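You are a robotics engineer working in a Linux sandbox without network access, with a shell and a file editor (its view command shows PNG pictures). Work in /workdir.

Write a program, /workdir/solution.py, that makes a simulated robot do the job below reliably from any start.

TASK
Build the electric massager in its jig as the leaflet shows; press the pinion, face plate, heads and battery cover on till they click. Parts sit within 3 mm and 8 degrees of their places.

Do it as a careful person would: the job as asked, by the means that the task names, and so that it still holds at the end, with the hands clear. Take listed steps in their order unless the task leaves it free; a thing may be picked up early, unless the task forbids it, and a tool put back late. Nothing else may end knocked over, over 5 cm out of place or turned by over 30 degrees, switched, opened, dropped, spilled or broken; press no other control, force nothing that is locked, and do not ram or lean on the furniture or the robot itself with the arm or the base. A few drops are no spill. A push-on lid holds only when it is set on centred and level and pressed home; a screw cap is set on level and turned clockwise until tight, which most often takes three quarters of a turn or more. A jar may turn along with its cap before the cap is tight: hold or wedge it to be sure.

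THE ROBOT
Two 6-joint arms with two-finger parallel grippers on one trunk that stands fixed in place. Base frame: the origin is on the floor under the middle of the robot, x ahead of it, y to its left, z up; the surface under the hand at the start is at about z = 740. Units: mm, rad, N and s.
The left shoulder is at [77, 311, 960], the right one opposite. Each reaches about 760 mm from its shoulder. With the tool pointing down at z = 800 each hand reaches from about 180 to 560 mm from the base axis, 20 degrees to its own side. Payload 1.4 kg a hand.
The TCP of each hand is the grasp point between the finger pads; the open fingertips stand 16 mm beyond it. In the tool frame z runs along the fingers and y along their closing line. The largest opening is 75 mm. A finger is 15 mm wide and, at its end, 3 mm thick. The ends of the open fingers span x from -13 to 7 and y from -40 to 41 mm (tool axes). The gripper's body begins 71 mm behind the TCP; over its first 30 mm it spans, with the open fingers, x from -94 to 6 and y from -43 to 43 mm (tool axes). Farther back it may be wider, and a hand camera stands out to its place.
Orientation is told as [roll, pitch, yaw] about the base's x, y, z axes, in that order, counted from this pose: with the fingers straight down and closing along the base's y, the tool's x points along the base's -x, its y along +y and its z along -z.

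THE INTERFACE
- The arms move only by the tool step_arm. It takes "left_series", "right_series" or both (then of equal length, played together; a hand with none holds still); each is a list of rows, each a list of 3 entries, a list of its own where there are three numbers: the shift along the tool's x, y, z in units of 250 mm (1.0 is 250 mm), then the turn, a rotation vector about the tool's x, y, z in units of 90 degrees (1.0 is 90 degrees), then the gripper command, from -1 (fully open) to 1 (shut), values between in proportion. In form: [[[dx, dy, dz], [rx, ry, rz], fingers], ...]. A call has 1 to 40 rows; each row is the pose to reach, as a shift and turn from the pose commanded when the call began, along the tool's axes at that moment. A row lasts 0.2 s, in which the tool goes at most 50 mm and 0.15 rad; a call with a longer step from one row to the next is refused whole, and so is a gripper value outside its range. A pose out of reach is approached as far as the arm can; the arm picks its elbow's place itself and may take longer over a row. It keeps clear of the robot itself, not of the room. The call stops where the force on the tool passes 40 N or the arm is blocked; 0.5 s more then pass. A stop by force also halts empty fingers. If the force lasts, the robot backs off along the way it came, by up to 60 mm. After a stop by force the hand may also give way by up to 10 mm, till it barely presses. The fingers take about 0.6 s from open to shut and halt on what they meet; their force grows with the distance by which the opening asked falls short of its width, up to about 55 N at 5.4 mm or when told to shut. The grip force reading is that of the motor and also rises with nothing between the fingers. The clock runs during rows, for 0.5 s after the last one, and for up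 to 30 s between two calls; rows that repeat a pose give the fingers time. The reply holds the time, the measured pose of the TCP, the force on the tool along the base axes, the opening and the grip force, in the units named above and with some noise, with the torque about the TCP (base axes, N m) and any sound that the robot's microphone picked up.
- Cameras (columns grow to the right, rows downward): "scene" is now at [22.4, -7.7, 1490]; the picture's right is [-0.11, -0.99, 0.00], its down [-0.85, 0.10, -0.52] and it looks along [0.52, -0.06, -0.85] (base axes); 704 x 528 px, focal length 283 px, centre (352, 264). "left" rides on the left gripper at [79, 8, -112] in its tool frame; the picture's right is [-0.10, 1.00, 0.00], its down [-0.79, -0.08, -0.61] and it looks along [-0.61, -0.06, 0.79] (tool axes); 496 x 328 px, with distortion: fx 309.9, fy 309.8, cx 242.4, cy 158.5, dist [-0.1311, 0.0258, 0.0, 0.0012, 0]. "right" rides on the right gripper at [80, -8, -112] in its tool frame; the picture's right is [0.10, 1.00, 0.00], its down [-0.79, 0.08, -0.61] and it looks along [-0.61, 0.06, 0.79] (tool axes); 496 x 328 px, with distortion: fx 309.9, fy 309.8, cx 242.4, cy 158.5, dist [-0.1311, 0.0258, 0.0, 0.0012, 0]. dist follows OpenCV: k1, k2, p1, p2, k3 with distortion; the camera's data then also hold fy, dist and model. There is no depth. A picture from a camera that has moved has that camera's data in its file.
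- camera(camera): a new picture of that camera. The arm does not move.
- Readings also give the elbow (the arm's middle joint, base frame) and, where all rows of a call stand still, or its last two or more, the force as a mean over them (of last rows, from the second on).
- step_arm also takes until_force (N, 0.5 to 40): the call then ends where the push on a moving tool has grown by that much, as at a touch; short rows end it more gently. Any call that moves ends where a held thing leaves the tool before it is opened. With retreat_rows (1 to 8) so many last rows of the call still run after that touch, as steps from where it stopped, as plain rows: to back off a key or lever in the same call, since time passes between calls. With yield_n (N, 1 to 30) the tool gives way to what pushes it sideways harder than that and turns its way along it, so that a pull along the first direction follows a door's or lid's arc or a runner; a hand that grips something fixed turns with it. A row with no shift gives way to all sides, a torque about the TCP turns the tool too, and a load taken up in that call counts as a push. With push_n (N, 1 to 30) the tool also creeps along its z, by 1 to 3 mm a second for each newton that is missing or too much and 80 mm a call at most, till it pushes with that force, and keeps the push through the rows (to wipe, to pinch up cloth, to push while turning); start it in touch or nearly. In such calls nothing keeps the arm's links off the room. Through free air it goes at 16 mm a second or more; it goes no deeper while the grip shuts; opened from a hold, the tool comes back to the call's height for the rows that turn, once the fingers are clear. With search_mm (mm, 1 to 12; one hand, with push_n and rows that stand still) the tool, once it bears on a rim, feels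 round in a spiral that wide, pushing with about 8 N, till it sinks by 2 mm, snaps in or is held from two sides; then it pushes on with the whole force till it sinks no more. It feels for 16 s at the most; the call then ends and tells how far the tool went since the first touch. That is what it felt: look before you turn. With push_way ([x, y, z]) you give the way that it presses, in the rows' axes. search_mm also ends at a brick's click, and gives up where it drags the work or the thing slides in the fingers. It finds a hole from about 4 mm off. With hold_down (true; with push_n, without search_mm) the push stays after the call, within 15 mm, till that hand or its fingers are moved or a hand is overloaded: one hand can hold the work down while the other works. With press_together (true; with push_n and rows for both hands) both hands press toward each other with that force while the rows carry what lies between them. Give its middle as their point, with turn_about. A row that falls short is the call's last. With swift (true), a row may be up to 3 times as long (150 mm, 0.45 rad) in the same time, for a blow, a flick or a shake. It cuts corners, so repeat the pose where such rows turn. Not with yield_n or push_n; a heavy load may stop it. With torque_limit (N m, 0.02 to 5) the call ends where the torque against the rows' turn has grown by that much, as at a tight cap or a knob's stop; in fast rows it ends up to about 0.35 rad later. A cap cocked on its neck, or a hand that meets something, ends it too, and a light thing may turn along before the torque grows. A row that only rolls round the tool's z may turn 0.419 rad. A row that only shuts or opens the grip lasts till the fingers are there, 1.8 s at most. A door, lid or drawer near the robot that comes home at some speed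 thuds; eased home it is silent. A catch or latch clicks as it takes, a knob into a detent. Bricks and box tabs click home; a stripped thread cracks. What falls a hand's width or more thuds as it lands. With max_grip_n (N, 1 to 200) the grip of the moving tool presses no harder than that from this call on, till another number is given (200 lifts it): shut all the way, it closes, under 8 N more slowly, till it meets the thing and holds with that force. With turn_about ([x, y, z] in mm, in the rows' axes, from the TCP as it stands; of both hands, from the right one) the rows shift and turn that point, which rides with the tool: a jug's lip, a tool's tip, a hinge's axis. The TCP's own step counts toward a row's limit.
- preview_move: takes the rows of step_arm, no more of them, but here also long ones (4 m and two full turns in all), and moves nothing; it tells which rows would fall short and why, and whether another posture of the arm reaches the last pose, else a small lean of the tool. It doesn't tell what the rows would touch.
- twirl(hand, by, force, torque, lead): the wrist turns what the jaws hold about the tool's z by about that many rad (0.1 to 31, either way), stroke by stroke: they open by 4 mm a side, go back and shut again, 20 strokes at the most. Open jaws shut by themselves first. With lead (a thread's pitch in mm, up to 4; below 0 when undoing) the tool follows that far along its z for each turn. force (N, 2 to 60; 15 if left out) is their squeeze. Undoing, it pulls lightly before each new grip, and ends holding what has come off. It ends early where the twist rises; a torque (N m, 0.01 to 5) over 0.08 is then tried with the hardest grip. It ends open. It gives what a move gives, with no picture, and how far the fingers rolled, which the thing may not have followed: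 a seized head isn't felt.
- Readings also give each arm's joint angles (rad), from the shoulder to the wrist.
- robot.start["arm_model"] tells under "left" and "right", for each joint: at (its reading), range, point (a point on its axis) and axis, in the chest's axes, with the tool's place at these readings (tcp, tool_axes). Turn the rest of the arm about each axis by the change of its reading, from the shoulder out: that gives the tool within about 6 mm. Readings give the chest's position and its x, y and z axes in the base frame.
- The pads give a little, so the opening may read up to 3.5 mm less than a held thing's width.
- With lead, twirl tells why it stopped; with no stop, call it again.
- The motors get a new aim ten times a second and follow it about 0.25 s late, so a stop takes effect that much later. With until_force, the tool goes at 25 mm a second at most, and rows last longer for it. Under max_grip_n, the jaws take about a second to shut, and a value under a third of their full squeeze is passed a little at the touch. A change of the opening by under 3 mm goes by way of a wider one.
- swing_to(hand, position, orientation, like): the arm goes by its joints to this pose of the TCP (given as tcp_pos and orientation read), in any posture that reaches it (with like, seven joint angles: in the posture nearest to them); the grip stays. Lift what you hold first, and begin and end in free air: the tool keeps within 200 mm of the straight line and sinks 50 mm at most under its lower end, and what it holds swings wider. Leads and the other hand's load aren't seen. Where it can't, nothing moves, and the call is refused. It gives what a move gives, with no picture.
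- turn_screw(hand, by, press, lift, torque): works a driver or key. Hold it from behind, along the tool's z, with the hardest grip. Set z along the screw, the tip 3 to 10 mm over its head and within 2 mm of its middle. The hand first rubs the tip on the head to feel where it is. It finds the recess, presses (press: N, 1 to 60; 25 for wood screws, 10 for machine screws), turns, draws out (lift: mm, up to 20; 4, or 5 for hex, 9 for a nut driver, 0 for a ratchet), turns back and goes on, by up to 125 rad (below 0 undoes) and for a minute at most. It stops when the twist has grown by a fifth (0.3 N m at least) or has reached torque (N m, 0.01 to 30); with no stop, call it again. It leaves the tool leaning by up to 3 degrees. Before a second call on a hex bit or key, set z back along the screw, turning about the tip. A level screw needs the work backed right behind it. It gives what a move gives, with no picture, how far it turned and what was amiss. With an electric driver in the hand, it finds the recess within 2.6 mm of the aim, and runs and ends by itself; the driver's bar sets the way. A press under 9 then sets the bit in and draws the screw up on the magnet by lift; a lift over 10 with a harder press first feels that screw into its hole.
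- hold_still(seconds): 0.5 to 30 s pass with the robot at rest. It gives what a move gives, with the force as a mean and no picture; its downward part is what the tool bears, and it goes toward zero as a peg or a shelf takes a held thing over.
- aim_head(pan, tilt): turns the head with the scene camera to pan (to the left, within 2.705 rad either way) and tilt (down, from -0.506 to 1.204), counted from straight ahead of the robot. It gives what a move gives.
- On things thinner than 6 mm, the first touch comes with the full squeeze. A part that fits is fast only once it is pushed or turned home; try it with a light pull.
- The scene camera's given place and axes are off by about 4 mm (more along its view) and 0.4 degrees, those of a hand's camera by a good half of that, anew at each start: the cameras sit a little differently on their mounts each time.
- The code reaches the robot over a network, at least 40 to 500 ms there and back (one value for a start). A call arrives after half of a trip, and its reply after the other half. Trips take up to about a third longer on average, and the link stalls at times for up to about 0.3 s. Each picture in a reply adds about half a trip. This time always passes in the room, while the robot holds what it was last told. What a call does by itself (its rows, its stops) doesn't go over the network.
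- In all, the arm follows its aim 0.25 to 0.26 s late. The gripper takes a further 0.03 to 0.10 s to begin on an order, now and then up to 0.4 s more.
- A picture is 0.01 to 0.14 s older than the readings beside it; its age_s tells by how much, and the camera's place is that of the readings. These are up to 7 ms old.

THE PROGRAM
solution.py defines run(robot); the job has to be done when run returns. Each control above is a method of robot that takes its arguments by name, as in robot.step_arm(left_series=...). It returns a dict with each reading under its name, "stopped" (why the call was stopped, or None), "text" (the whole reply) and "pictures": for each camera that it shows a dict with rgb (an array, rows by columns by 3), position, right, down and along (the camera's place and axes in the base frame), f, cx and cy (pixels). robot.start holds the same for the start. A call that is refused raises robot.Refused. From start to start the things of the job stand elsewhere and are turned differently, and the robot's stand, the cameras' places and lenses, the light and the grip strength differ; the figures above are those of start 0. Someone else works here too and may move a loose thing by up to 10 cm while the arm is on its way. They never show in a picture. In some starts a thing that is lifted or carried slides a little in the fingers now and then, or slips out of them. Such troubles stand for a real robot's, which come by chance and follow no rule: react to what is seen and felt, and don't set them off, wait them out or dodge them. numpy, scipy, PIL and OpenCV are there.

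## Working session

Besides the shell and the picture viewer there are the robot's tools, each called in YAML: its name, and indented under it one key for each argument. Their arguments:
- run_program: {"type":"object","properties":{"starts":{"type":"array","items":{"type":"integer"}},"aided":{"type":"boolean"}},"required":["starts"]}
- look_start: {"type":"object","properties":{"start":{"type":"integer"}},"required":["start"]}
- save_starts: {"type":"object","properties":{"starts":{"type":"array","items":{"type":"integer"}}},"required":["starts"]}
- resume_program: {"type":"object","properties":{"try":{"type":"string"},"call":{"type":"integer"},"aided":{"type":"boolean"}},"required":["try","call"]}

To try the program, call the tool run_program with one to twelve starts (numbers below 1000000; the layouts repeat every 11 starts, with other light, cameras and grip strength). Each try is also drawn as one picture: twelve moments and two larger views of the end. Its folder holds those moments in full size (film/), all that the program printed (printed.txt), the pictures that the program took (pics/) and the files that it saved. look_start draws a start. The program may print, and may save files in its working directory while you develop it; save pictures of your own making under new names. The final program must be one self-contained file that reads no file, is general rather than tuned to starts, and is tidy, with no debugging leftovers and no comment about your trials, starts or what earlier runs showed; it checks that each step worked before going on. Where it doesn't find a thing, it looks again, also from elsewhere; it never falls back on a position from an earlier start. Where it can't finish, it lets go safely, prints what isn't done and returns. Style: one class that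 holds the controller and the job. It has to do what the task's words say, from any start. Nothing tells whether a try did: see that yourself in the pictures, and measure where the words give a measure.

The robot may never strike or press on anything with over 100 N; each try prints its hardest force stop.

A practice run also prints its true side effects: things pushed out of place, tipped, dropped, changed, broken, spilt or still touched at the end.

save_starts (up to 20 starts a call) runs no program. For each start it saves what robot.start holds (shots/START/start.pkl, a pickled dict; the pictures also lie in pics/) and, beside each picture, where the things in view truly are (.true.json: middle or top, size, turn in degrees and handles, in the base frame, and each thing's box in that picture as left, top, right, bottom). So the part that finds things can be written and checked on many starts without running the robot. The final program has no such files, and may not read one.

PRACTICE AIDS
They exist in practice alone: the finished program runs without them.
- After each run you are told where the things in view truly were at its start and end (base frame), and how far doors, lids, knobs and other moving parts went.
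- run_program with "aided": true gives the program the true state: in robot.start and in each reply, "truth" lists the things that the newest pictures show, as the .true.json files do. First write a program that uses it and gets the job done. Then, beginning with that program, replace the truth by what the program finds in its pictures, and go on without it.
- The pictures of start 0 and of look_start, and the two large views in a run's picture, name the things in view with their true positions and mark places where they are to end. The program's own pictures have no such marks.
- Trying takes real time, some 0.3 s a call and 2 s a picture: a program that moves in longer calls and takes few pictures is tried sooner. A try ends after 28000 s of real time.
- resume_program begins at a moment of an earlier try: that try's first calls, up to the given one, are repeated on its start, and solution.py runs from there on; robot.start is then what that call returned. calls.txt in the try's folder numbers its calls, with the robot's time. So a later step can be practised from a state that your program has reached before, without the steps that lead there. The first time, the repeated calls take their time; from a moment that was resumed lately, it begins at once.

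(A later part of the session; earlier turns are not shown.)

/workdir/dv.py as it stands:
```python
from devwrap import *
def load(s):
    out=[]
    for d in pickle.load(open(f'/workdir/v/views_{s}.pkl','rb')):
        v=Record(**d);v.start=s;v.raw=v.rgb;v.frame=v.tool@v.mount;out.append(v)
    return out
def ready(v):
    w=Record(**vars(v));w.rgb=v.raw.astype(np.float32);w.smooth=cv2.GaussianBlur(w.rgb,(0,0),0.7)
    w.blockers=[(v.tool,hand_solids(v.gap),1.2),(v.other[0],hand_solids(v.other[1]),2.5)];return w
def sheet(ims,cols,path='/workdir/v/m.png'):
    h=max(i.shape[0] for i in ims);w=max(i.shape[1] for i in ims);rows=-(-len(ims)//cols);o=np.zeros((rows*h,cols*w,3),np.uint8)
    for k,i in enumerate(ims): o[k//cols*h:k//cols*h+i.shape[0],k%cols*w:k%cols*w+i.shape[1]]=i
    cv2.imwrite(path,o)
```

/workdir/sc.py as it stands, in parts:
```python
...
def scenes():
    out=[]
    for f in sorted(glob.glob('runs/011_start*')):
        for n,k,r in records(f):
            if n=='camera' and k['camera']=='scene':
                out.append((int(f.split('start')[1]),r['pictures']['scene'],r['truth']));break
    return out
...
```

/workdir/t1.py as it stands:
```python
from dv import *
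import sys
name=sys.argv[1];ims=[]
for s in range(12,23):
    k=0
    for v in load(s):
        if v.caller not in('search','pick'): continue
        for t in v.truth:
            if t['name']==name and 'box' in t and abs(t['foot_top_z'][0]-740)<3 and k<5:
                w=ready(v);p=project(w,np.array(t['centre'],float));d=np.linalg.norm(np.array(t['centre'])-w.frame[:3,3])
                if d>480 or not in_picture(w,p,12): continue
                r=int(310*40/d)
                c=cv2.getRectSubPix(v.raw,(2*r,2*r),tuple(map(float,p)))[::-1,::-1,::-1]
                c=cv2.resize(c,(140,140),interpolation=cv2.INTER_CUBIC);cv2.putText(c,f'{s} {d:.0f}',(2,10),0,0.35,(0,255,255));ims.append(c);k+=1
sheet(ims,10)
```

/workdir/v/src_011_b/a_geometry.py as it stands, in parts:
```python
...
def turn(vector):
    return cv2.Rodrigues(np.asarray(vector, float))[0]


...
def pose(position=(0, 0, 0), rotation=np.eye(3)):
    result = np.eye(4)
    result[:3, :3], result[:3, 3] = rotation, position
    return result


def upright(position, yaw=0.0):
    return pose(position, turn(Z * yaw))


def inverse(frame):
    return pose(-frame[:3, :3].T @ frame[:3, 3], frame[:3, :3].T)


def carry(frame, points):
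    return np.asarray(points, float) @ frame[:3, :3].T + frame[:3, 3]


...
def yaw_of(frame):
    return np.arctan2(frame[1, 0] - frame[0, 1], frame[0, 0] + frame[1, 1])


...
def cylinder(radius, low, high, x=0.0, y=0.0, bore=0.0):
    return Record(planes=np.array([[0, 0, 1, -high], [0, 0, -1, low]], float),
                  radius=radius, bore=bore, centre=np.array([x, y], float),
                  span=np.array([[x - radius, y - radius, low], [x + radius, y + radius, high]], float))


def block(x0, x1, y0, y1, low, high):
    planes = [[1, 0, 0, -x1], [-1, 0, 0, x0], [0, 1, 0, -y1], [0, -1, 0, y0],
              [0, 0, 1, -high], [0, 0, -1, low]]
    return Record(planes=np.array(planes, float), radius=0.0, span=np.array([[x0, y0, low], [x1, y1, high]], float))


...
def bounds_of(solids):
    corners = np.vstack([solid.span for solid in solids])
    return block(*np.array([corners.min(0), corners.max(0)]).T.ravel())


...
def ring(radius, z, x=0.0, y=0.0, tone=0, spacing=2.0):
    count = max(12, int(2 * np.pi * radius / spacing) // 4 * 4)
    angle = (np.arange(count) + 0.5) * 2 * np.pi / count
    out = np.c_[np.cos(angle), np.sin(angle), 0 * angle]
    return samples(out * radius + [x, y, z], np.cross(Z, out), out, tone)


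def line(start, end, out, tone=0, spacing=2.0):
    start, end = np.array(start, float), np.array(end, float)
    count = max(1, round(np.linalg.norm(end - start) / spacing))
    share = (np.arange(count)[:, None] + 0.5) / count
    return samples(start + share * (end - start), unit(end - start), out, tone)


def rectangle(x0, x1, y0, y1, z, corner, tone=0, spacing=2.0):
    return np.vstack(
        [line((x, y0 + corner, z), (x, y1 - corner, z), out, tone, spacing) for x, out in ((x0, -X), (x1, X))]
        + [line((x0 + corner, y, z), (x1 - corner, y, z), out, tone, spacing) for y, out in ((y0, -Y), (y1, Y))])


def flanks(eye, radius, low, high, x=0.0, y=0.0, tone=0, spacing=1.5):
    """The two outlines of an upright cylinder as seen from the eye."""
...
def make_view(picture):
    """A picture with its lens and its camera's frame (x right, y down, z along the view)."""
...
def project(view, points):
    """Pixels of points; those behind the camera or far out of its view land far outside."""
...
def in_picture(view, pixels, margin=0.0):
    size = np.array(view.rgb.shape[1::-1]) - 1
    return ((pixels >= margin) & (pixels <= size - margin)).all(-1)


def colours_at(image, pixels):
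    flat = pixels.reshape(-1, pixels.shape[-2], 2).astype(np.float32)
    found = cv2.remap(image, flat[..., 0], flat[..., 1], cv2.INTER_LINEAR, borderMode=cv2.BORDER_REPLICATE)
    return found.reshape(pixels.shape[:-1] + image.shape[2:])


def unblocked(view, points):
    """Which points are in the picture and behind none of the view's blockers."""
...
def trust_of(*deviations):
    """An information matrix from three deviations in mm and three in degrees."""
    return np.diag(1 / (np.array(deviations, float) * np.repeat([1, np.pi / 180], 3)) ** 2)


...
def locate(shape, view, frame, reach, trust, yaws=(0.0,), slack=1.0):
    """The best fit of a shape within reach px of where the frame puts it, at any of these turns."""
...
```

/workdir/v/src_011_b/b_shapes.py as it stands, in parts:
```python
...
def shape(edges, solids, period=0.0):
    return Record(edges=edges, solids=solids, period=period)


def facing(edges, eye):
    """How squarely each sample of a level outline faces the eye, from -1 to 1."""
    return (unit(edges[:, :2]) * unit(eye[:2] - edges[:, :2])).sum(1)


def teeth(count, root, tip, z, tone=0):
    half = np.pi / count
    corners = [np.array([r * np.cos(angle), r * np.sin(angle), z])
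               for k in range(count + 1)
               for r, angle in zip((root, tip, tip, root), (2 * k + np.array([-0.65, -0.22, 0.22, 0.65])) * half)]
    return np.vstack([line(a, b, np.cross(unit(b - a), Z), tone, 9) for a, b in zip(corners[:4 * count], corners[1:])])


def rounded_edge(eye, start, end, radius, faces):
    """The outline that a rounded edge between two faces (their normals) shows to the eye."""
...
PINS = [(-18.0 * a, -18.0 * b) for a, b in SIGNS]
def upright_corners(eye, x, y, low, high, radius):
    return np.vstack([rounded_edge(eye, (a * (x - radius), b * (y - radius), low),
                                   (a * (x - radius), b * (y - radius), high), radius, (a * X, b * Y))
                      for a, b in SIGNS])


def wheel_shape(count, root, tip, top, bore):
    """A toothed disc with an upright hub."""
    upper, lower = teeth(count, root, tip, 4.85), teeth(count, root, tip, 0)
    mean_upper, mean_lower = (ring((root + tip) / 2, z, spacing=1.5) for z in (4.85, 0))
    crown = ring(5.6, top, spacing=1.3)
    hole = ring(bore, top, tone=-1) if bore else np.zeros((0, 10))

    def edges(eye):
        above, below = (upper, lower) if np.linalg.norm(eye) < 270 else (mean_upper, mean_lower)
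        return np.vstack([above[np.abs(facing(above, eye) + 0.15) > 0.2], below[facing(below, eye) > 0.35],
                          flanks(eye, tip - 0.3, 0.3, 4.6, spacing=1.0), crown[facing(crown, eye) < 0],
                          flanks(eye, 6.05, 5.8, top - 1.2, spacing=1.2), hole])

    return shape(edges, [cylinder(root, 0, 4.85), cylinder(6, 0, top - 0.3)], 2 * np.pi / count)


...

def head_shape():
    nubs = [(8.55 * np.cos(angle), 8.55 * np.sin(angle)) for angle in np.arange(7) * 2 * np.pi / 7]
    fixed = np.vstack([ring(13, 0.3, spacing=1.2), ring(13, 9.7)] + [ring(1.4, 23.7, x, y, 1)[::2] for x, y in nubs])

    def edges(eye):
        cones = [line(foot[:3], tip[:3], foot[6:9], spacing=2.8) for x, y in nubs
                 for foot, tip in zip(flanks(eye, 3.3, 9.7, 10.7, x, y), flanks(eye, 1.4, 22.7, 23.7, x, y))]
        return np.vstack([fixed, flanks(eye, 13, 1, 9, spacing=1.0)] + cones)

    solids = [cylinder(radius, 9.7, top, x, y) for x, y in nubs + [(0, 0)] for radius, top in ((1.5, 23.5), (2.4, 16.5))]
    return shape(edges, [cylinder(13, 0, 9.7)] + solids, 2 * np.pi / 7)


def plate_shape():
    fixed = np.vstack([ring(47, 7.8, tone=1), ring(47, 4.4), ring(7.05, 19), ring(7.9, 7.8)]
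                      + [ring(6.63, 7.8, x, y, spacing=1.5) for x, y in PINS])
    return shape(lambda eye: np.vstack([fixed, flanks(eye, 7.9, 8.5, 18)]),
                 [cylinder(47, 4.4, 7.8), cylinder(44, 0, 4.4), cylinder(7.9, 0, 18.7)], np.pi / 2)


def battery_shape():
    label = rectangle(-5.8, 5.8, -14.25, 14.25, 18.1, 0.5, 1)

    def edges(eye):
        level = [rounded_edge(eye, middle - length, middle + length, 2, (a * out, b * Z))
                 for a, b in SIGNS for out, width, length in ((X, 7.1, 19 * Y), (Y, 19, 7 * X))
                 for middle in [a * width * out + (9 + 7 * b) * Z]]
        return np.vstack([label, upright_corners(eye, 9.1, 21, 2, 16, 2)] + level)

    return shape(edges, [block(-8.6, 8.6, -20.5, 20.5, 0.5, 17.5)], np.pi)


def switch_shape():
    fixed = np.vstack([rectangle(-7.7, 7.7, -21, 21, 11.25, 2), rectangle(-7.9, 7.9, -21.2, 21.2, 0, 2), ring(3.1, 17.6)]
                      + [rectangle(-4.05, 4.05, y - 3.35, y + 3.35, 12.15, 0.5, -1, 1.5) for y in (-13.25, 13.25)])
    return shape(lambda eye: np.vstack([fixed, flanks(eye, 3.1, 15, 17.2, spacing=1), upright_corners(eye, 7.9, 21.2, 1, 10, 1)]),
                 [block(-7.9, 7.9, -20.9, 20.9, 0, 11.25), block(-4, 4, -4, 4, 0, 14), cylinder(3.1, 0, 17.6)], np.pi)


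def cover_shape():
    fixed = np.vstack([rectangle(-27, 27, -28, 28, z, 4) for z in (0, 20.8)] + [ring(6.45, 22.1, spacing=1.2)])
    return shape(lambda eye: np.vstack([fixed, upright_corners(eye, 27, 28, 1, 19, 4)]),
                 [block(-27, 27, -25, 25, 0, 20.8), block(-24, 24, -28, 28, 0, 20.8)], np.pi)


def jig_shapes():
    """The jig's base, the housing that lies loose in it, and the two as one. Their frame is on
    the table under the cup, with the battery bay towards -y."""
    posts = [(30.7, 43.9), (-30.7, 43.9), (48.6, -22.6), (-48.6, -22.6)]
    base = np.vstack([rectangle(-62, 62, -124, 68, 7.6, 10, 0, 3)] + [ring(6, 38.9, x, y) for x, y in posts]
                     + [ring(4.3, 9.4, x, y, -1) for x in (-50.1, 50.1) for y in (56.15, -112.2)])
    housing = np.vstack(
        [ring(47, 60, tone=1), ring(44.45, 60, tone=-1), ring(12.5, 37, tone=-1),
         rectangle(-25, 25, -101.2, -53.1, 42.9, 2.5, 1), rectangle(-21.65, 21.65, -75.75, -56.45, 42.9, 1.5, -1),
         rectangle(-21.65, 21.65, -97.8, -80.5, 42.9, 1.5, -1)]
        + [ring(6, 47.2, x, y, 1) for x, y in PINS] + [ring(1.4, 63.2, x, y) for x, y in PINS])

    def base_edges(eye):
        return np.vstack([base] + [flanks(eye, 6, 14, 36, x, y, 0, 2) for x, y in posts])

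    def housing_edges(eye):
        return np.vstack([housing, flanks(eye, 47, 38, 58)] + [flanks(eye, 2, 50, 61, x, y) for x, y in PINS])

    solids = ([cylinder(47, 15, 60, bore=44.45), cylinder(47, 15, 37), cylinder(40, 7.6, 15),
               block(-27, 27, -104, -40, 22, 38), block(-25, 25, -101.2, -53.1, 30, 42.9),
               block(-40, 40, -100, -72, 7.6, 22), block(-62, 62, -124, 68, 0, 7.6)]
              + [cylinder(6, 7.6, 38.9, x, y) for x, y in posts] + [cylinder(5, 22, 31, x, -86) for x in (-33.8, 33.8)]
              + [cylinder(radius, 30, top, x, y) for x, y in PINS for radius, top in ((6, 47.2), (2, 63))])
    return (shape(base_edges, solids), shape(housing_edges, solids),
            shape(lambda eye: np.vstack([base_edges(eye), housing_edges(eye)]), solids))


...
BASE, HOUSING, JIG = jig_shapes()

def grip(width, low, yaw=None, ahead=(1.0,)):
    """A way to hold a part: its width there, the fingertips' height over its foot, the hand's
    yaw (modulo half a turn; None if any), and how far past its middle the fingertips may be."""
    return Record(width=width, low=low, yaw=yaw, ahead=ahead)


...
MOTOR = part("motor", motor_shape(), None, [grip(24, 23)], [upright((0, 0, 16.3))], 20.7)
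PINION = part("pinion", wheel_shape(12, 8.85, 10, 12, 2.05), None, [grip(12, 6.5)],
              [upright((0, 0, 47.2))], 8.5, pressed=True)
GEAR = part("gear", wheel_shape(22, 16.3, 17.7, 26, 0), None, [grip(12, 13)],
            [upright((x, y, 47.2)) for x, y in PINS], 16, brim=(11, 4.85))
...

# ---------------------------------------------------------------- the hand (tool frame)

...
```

View /workdir/v/m.png

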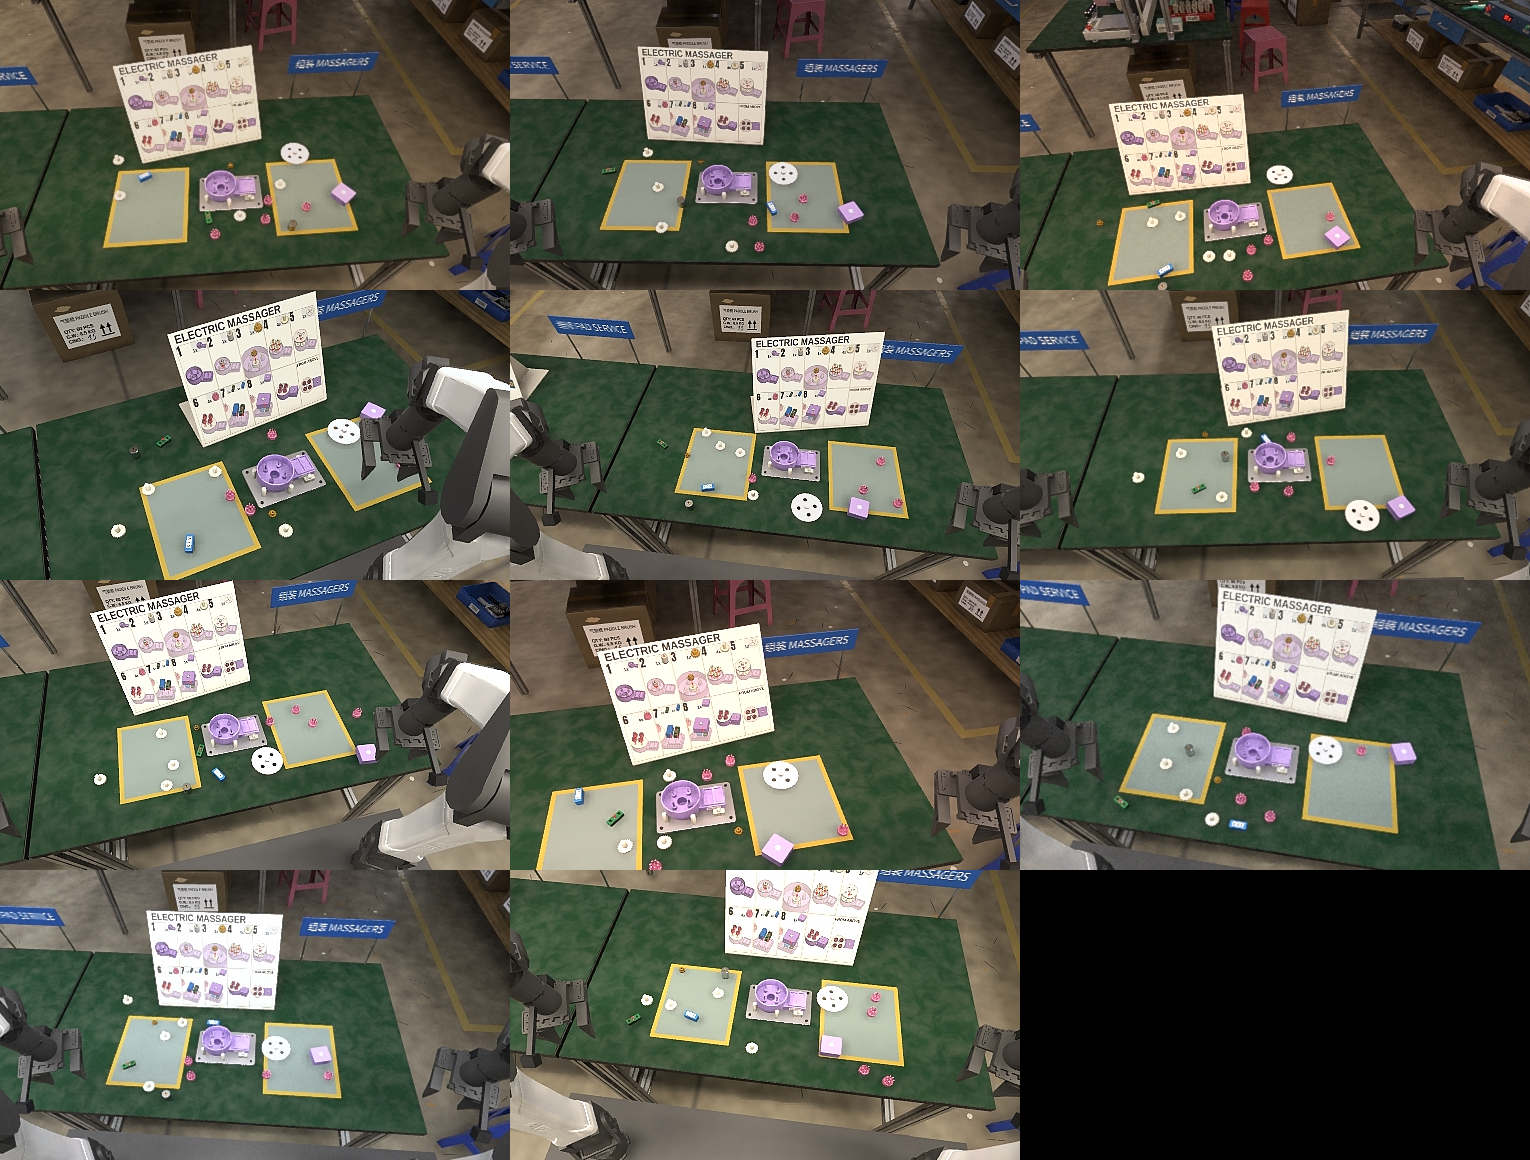

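```bash
cd /workdir && python3 -c "
from dv import *
V=load(13)
print([(v.caller,v.n) for v in V][:30]);print(V[13].truth[:3])"; sed -i "s/ and 'box' in t//" t1.py; python3 t1.py 'small motor'
```

```text
[('calibrate', 5), ('calibrate', 7), ('calibrate', 9), ('calibrate', 11), ('calibrate', 13), ('calibrate', 15), ('calibrate', 18), ('calibrate', 20), ('calibrate', 22), ('calibrate', 24), ('calibrate', 26), ('calibrate', 28), ('search', 30), ('search', 32), ('search', 35), ('search', 37), ('search', 39), ('search', 41), ('search', 43), ('search', 45), ('search', 48), ('search', 50), ('search', 52), ('search', 54), ('search', 57), ('pick', 59), ('pick', 61), ('measure_held', 64), ('measure_held', 66), ('insert', 72)]
[{'name': 'small motor', 'centre': [524.0, 223.0, 760.0], 'size': [24.0, 24.0, 40.0], 'yaw': -76.0, 'tilt': 0, 'foot_top_z': [740.0, 780.0]}, {'name': 'nylon gear', 'centre': [736.0, 376.0, 753.0], 'size': [32.0, 32.0, 26.0], 'yaw': 104.0, 'tilt': 0, 'foot_top_z': [740.0, 766.0]}, {'name': 'nylon gear', 'centre': [587.0, 309.0, 753.0], 'size': [32.0, 32.0, 26.0], 'yaw': 170.0, 'tilt': 0, 'foot_top_z': [740.0, 766.0]}]
```

View /workdir/v/m.png

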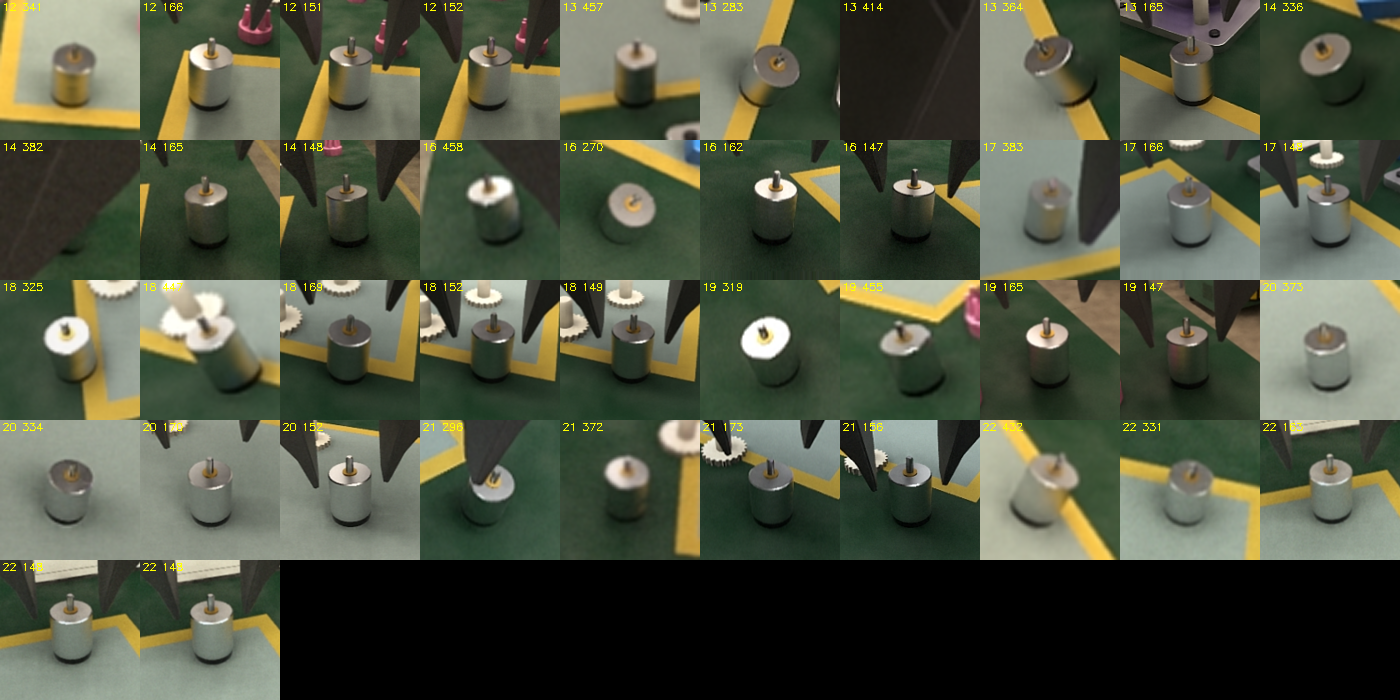

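```bash
cd /workdir && python3 - <<'E'
import re
p='src/b_shapes.py';s=open(p).read()
a=s.index('def wheel_shape');b=s.index('def head_shape')
s=s[:a]+'''def wheel_shape(count, root, tip, hub, top, bore):
    """A toothed disc with an upright hub."""
    upper, lower = teeth(count, root, tip, 4.8), teeth(count, root, tip, 0)
    mean_upper, mean_lower = (ring((root + tip) / 2, z, spacing=1.5) for z in (4.8, 0))
    crown = ring(hub - 0.45, top, spacing=1.3)
    hole = ring(bore, top, tone=-1) if bore else np.zeros((0, 10))

    def edges(eye):
        above, below = (upper, lower) if np.linalg.norm(eye) < 270 else (mean_upper, mean_lower)
        return np.vstack([above[np.abs(facing(above, eye) + 0.15) > 0.2], below[facing(below, eye) > 0.35],
                          flanks(eye, tip - 0.3, 0.3, 4.6, spacing=1.0), crown[facing(crown, eye) < 0],
                          flanks(eye, hub, 5.8, top - 1.2, spacing=1.2), hole])

    return shape(edges, [cylinder(root, 0, 4.8), cylinder(5.95, 0, top - 0.3)], 2 * np.pi / count)


def motor_shape():
    fixed = np.vstack([ring(11.5, 29.45), ring(11.95, 4.3), ring(11.7, 0.2),
                       ring(4, 30.25, spacing=1.2), ring(1.7, 39.1)])
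    return shape(lambda eye: np.vstack([fixed, flanks(eye, 11.95, 2, 28), flanks(eye, 2, 32, 39, spacing=1.0)]),
                 [cylinder(11.95, 0, 29.35), cylinder(2, 0, 39)])


'''+s[b:]
a=s.index('def battery_shape');b=s.index('def jig_shapes')
s=s[:a]+'''def battery_shape():
    label = rectangle(-5.7, 5.7, -14.2, 14.2, 18.15, 0.5, 1)

    def edges(eye):
        level = [rounded_edge(eye, middle - length, middle + length, 1.6, (a * out, b * Z))
                 for a, b in SIGNS for out, width, length in ((X, 7.4, 18 * Y), (Y, 19.3, 6 * X))
                 for middle in [a * width * out + (8.9 + 7.3 * b) * Z]]
        return np.vstack([label, upright_corners(eye, 9, 20.9, 2, 16, 3.2)] + level)

    return shape(edges, [block(-8.5, 8.5, -19, 19, 0.5, 17.4), block(-7, 7, -20.4, 20.4, 0.5, 17.4)], np.pi)


def switch_shape():
    fixed = np.vstack([rectangle(-7.6, 7.6, -20.45, 20.45, 11.55, 2), rectangle(-7.35, 7.35, -20.5, 20.5, 0.2, 2),
                       ring(3, 17.75), rectangle(-4.6, 4.6, -4.6, 4.6, 14.8, 0.8, 1, 1.5)]
                      + [rectangle(-3.6, 3.6, y - 3.4, y + 3.4, 12.2, 0.5, -1, 1.5) for y in (-13.1, 13.1)])
    return shape(lambda eye: np.vstack([fixed, flanks(eye, 3, 15, 17.2, spacing=1), upright_corners(eye, 8, 21, 1, 9, 2.2)]),
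                 [block(-7.6, 7.6, -20.45, 20.45, 0, 11.55), block(-4.6, 4.6, -4.6, 4.6, 0, 14.8), cylinder(3, 0, 17.75)], np.pi)


def cover_shape():
    fixed = np.vstack([rectangle(-27.15, 27.15, -27.7, 27.7, 0, 4.8), rectangle(-26.85, 26.85, -27.7, 27.7, 20.8, 4.8),
                       ring(6.3, 22.1, spacing=1.2)])
    return shape(lambda eye: np.vstack([fixed, upright_corners(eye, 27, 27.8, 1, 19, 4.8)]),
                 [block(-26.85, 26.85, -24.5, 24.5, 0, 20.8), block(-23.7, 23.7, -27.7, 27.7, 0, 20.8)], np.pi)


'''+s[b:]
s=s.replace("wheel_shape(12, 8.85, 10, 12, 2.05)","wheel_shape(12, 8.8, 9.95, 6, 11.95, 2.05)").replace("wheel_shape(22, 16.3, 17.7, 26, 0)","wheel_shape(22, 16.15, 17.5, 6, 25.75, 0)")
open(p,'w').write(s)
E
sed -n 1,60p refit.py
```

```text
from dv import *
import sys
def box_edges(eye,x,y,low,high,r):
    level=[rounded_edge(eye,m-l,m+l,r,(a*out,b*Z)) for a,b in SIGNS for out,w,l in((X,x-r,(y-2)*Y),(Y,y-r,(x-2)*X)) for m in[a*w*out+((low+high)/2+b*((high-low)/2-r))*Z]]
    return level
def switch(g):
    fixed=np.vstack([rectangle(-g['pw'],g['pw'],-g['pl'],g['pl'],g['pz'],1.5),ring(g['br'],g['bz'],spacing=1.3),rectangle(-g['sw'],g['sw'],-g['sw'],g['sw'],g['sz'],.5,1,1.5)]
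        +[rectangle(-g['cw'],g['cw'],y-g['cl'],y+g['cl'],g['cz'],.5,-1,1.5)[::1] for y in(-g['cy'],g['cy'])])
    foot=rectangle(-g['fw'],g['fw'],-g['fl'],g['fl'],g['fz'],2)
    return shape(lambda eye:np.vstack([fixed,foot,flanks(eye,g['br'],15,17.2,spacing=1),upright_corners(eye,8,21,1,9,g['r'])]),SWITCH.shape.solids,np.pi)
def cover(g):
    fixed=np.vstack([rectangle(-g['tw'],g['tw'],-g['tl'],g['tl'],g['tz'],4),rectangle(-g['fw'],g['fw'],-g['fl'],g['fl'],0,4),ring(g['dr'],g['dz'],spacing=1.2)])
    return shape(lambda eye:np.vstack([fixed,upright_corners(eye,27,28,1,19,g['r'])]),COVER.shape.solids,np.pi)
def battery(g):
    label=rectangle(-g['lw'],g['lw'],-g['ll'],g['ll'],g['lz'],0.5,1)
    return shape(lambda eye:np.vstack([label,upright_corners(eye,9,21,2,16,g['ru'])]+box_edges(eye,9,21,0,g['h'],g['r'])),BATTERY.shape.solids,np.pi)
M=dict(switch=(switch,SWITCH,dict(pw=7.6,pl=20.6,pz=11.25,br=2.9,bz=17.6,sw=4,sz=14.2,cw=3.6,cl=3.1,cy=13.1,cz=12.2,fw=7.8,fl=20.8,fz=.2,r=1.0)),
  cover=(cover,COVER,dict(tw=27,tl=28,tz=20.8,fw=27,fl=28,dr=6.45,dz=22.1,r=4)),battery=(battery,BATTERY,dict(lw=5.7,ll=14.35,lz=18.3,r=1.6,ru=3,h=18.1)))
def gather(part,maxd=230):
    items=[]
    for s in range(12,23):
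        got=[]
        for v in load(s):
            for t in v.truth:
                if KIND.get(t['name']) is not part or t['tilt']>3: continue
                f=upright([*t['centre'][:2],t['foot_top_z'][0]],np.radians(t['yaw']));d=np.linalg.norm(f[:3,3]-v.frame[:3,3])
                if d>maxd or (abs(f[2,3]-740)>2 and v.held!=part.name) or not in_picture(v,project(v,f[:3,3]),30): continue
                w=ready(v);w.blockers.append((v.jig,JIG.solids+[cylinder(47,0,90)],0.5)) if not v.held else None
                r=locate(part.shape,w,f,14,trust_of(3,3,3,.7,.7,2))
                if r.match>.45 and r.count>55 and all(np.linalg.norm((inverse(w.frame)@r.frame)[:3,3]-g.local)>8 for g in got): got.append(Record(v=w,frame=r.frame,prior=pose(r.frame[:3,3],f[:3,:3]),local=(inverse(w.frame)@r.frame)[:3,3]))
        items+=got
    return items
if __name__=='__main__':
    make,part,g=M[sys.argv[1]];items=gather(part);print(len(items));tr=trust_of(3,3,3,.7,.7,2)
    def score(form,keep=False):
        R=[fit(form,[i.v],i.frame,i.prior,tr,(1.2,.8,.7)) for i in items]
        if keep:
            for i,r in zip(items,R): i.frame=r.frame
        return np.mean([r.match for r in R])
    print('old',score(part.shape));best=score(make(g),True);print(best)
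    for step in(.3,.3,.15,.1):
        for k in g:
            for sgn in(1,-1):
                moved=False
                while True:
                    h={**g,k:g[k]+sgn*step*(2 if k=='r' else 1)};sc=score(make(h)) if h['r']>0.1 else 0
                    if sc>best+2e-4: g,best,moved=h,sc,True
                    else: break
                if moved: break
        best=score(make(g),True)
    print(sys.argv[1],round(best,3),{k:round(x,2) for k,x in g.items()})
    sheet([overlay(i.v,[(make(g),i.frame)],5,320,6) for i in items[::max(1,len(items)//12)][:12]],6,f'v/m_{sys.argv[1]}.png')
```

```bash
cd /workdir && python3 - <<'E'
p='src/b_shapes.py';s=open(p).read()
a=s.index('def grip(');b=s.index('# ---------------------------------------------------------------- the hand')
s=s[:a]+'''def mark(height, radii, red, blue, bright=30, share=0.5, rim=0.0):
    """What gives a part away from above: a level ring between the radii, at least this share of
    which has a colour (log ratios of red and blue to green, least brightness), and a round rim."""
    return Record(height=height, radii=radii, red=red, blue=blue, bright=bright, share=share, rim=rim)


def grip(width, low, yaw=None, ahead=(1.0,)):
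    """A way to hold a part: its width there, the fingertips' height over its foot, the hand's
    yaw (modulo half a turn; None if any), and how far past its middle the fingertips may be."""
    return Record(width=width, low=low, yaw=yaw, ahead=ahead)


def part(name, form, looks, grips, seats, entry, inside=None, pressed=False, symmetry=0.0, bulk=None):
    """seats: its places in the jig's frame. entry: how high over a seat it meets what it goes on.
    inside: the height under which it is surely on its way in. symmetry: the turn after which it
    fits again. bulk: solids for the hand to keep clear of."""
    return Record(name=name, shape=form, mark=looks, grips=grips, seats=seats, entry=entry, inside=inside,
                  pressed=pressed, symmetry=symmetry, bulk=bulk or form.solids, height=bounds_of(form.solids).span[1, 2],
                  radius=max(solid.radius or np.hypot(*solid.span[1, :2]) for solid in form.solids))


CUP_MARK = mark(48, (0, 45), (0.04, 0.6), (0.1, 0.9), 50)
MOTOR = part("motor", motor_shape(), mark(29.5, (5.5, 10), (-0.12, 0.25), (-0.35, 0.15), rim=11.5),
             [grip(24, 23)], [upright((0, 0, 16.3))], 20.7, 15)
PINION = part("pinion", wheel_shape(12, 8.8, 9.95, 6, 11.95, 2.05), mark(6, (0, 8), (0.18, 0.7), (-2.5, -0.55), rim=9.4),
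              [grip(12, 7.3, ahead=(3.7,))], [upright((0, 0, 47.2))], 8.5, pressed=True)
GEAR = part("gear", wheel_shape(22, 16.15, 17.5, 6, 25.75, 0), mark(4.8, (0, 15), (-0.08, 0.22), (-0.35, 0.05), 90, rim=16.8),
            [grip(12, 13)], [upright((x, y, 47.2)) for x, y in PINS], 16, 11.5)
PLATE = part("face plate", plate_shape(), mark(7.8, (0, 44), (-0.1, 0.18), (-0.2, 0.15), 105, rim=47),
             [grip(16, 9)], [upright((0, 0, 55.6))], 13.2, 10, pressed=True, symmetry=np.pi / 2)
HEAD = part("head", head_shape(), mark(11, (0, 11), (0.35, 1.1), (0.0, 0.45)),
            [grip(26, 2.5, ahead=(3.0,))], [upright((x, y, 65.5)) for x, y in PINS], 7.7, pressed=True,
            bulk=[cylinder(13, 0, 10), cylinder(11.5, 0, 24)])
SWITCH = part("switch", switch_shape(), mark(17, (0, 2.5), (0.35, 2.5), (-0.6, 0.15), share=0.35),
              [grip(16, 6.5, 0.5 * np.pi), grip(42, 6.5, 0.0)], [upright((0, -89.15, 38), np.pi / 2)], 5, 2.5, symmetry=np.pi)
BATTERY = part("battery", battery_shape(), mark(14, (0, 21), (-2.5, -0.25), (0.08, 1.2), share=0.1),
               [grip(18, 11, 0.5 * np.pi), grip(42, 11, 0.0)], [upright((0, -66.1, 38), np.pi / 2)], 5, 2.5, symmetry=np.pi)
COVER = part("battery cover", cover_shape(), mark(20.8, (8, 27), (0.06, 0.42), (0.03, 0.55), 80),
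             [grip(54, 14, 0.5 * np.pi, (1.0, -12.0, -20.0)), grip(56, 14, 0.0, (1.0, -12.0, -20.0))],
             [upright((0, -77.15, 38), np.pi / 2)], 5, 3, pressed=True, symmetry=np.pi)
LEAFLET_ORDER = [MOTOR, PINION, GEAR, PLATE, HEAD, SWITCH, BATTERY, COVER]
PLAINEST_FIRST = [COVER, PLATE, HEAD, BATTERY, GEAR, SWITCH, PINION, MOTOR]


'''+s[b:]
open(p,'w').write(s)
E
cat > src/d_finding.py <<'E'


# ---------------------------------------------------------------- finding things on the table

TABLE = 740.0
CELL = 1.5


def likeness(colours, looks):
    """How well the colours suit the mark, from 0 to 1."""
    logs = np.log(colours + 8)
    result = np.clip((colours.max(-1) - looks.bright) / 20 + 0.5, 0, 1)
    for channel, (low, high) in ((0, looks.red), (2, looks.blue)):
        tint = logs[..., channel] - logs[..., 1]
        result = result * np.clip(np.minimum(tint - low, high - tint) / 0.08 + 0.5, 0, 1)
    return result


def table_grid(low, high, cell):
    return np.stack(np.meshgrid(np.arange(low[0], high[0], cell), np.arange(low[1], high[1], cell), [TABLE]), -1)[:, :, 0]


def rim_score(colours, radius):
    """How much of a circle of this radius (cells) round each cell is an edge."""
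    slopes = [cv2.Scharr(colours, -1, *order) / 32 for order in ((1, 0), (0, 1))]
    score = np.zeros(colours.shape[:2], np.float32)
    for angle in np.arange(10) * np.pi / 10:
        cos, sin = float(np.cos(angle)), float(np.sin(angle))
        across, along = (cv2.transform(cv2.multiply(slope, slope), np.full((1, 3), 1 / 3))
                         for slope in (cos * slopes[0] + sin * slopes[1], cos * slopes[1] - sin * slopes[0]))
        edge = np.sqrt(across / (across + 4 * along + 60))
        for way in (-radius, radius):
            score += cv2.warpAffine(edge, np.array([[1, 0, way * cos], [0, 1, way * sin]]), edge.shape[::-1]) / 20
    return score


def marked_spots(view, looks, grid):
    """The points of a grid on the table at which the view shows the mark, the clearest first."""
    cell = grid[0, 1, 0] - grid[0, 0, 0]
    pixels = project(view, grid + Z * looks.height)
    colours = colours_at(view.smooth, pixels)
    steps = np.arange(-(looks.radii[1] // cell), looks.radii[1] // cell + 1) * cell
    out = np.hypot(steps, steps[:, None])
    kernel = np.float32((out >= looks.radii[0]) & (out <= looks.radii[1]))
    shown = in_picture(view, pixels, 2)
    score = cv2.filter2D(np.float32(likeness(colours, looks) * shown), -1, kernel / kernel.sum())
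    good = shown & (score > looks.share)
    if looks.rim and good.any():
        score = np.minimum(score, 0.75) / 0.75 * rim_score(colours, looks.rim / cell)
        good &= score > 0.33
    score = cv2.GaussianBlur(score, (0, 0), 0.7 if looks.rim else 0.2 * looks.radii[1] / cell + 0.3)
    good &= score >= cv2.dilate(score, np.ones((2 * int(max(8, 0.7 * looks.radii[1]) / cell) + 1,) * 2))
    return grid[good][np.argsort(-score[good])]


def shows_mark(view, part, frame):
    """Whether a part at this frame has its colour, as far as the view shows it."""
    looks = part.mark
    points = np.vstack([ring(radius, looks.height)[:, :3] for radius in np.linspace(*looks.radii, 5)[1:]])
    points = carry(frame, points)
    points = points[unblocked(view, points)]
    return len(points) < 8 or likeness(colours_at(view.smooth, project(view, points)), looks).mean() > 0.7 * looks.share


def onto_table(view, frame, height):
    """The frame stood on the table, so that the view shows its point of this height at the same place."""
    eye, point = view.frame[:3, 3], carry(frame, Z * height)
    place = eye + (point - eye) * (TABLE + height - eye[2]) / (point[2] - eye[2])
    return upright(place - Z * height, yaw_of(frame))


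def turns_of(form):
    """The turns at which a shape has to be tried, when nothing is known of its own."""
    return np.arange(0, form.period, min(form.period / 4, 0.2)) if form.period else (0.0,)


def jig_in_scene(view):
    """The jig's frame as a picture of the head's camera shows it, or None."""
    best = Record(match=0.3, frame=None)
    for spot in marked_spots(view, CUP_MARK, table_grid((200, -700), (850, 700), 3.0))[:3]:
        found = locate(JIG, view, pose(spot), 9, trust_of(8, 8, 4, 0.5, 0.5, 5), np.arange(36) * np.pi / 18)
        best = max(best, found, key=lambda found: found.match)
    return None if best.frame is None else onto_table(view, best.frame, 35)


def leaflet_in_scene(view, jig):
    """The standing leaflet as a list of one frame with solids; empty if the picture shows none."""
    grid = table_grid(jig[:2, 3] - [0, 600], jig[:2, 3] + 600, 3.0)
    white = likeness(colours_at(view.smooth, project(view, grid)), mark(0, None, (-0.1, 0.25), (-0.35, 0.15), 150)) > 0.5
    white = cv2.morphologyEx(np.uint8(white), cv2.MORPH_CLOSE, np.ones((5, 5)))
    _, labels, stats, _ = cv2.connectedComponentsWithStats(white)
    for label in 1 + np.flatnonzero(stats[1:, cv2.CC_STAT_AREA] > 5000):
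        card = labels == label
        front = grid[card.any(1), :][np.arange(card.any(1).sum()), card.argmax(1)[card.any(1)]]
        lines = [(start, turn(Z * yaw) @ X) for start in front[::8] for yaw in np.radians(np.arange(-30, 31, 1.5))]
        start, back = max(lines, key=lambda line: (np.abs((front - line[0]) @ line[1]) < 5).sum())
        frame = upright(start, np.arctan2(back[1], back[0]))
        local = carry(inverse(frame), front)
        ends = np.percentile(local[np.abs(local[:, 0]) < 7, 1], [0, 100])
        if 250 < ends[1] - ends[0] < 550 and 100 < (start - jig[:3, 3]) @ back < 450:
            return [(frame, [block(-5, 160, ends[0] - 10, ends[1] + 10, 0, 290)])]
    return []
E
sed -i '/^TABLE = 740.0/d' src/e_job.py
cat > t2.py <<'E'
from dv import *
S=pickle.load(open('v/scenes.pkl','rb'));ims=[];out={}
for s,p,t in S:
    v=make_view(p);t0=time.time();J=jig_in_scene(v);t1=time.time();L=leaflet_in_scene(v,J);out[s]=L
    tr=T.JIG[s%11];print(s,J[:2,3]-[tr[0],tr[1]+28],np.degrees(yaw_of(J)).round(1),round(t1-t0,1),round(time.time()-t1,1),[(carry(f,[0,so[0].span[:,1].mean(),0])[:2]-J[:2,3],np.degrees(yaw_of(f)).round(0),np.ptp(so[0].span[:,1]).round()) for f,so in L])
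    im=np.ascontiguousarray(p['rgb'][...,::-1])
    for f,so in L:
        c=np.array(list(itertools.product(*so[0].span.T)));px=project(v,carry(f,c)).astype(int)
        for i in range(8):
            for k in(1,2,4):
                if not i&k: cv2.line(im,tuple(px[i]),tuple(px[i|k]),(0,0,255))
    ims.append(im[50:330,140:540])
sheet(ims,4);pickle.dump(out,open('v/leaflets.pkl','wb'))
E
python3 t2.py
```

```text
12 [8.7  4.84] 0.1 1.3 0.1 [(array([193.94,  54.64]), np.float64(12.0), np.float64(447.0))]
13 [-4.71  2.68] 0.0 2.9 0.0 [(array([211.85,  69.06]), np.float64(-3.0), np.float64(441.0))]
14 [ 2.15 -0.66] 0.1 1.8 0.0 [(array([170.15, 109.56]), np.float64(-2.0), np.float64(443.0))]
15 [-6.84  7.88] 0.6 2.2 0.0 [(array([202.17, -75.35]), np.float64(6.0), np.float64(442.0))]
16 [5.38 4.37] -0.0 1.3 0.0 [(array([168.04, -97.81]), np.float64(12.0), np.float64(441.0))]
17 [-3.38 -3.56] 0.0 1.4 0.0 [(array([213.13, -72.25]), np.float64(10.0), np.float64(447.0))]
18 [2.33 2.11] 0.2 1.2 0.0 [(array([194.59,  72.96]), np.float64(9.0), np.float64(447.0))]
19 [-2.21  5.24] 0.2 0.6 0.0 [(array([204.48, -76.66]), np.float64(9.0), np.float64(442.0))]
20 [-1.52 -4.22] -0.1 1.2 0.0 [(array([197.25, -44.61]), np.float64(-6.0), np.float64(442.0))]
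21 [-7.28 -4.25] -0.4 0.6 0.0 [(array([171. ,  25.5]), np.float64(0.0), np.float64(437.0))]
22 [-4.35  5.38] 0.1 0.6 0.0 [(array([186., -39.]), np.float64(0.0), np.float64(440.0))]
```

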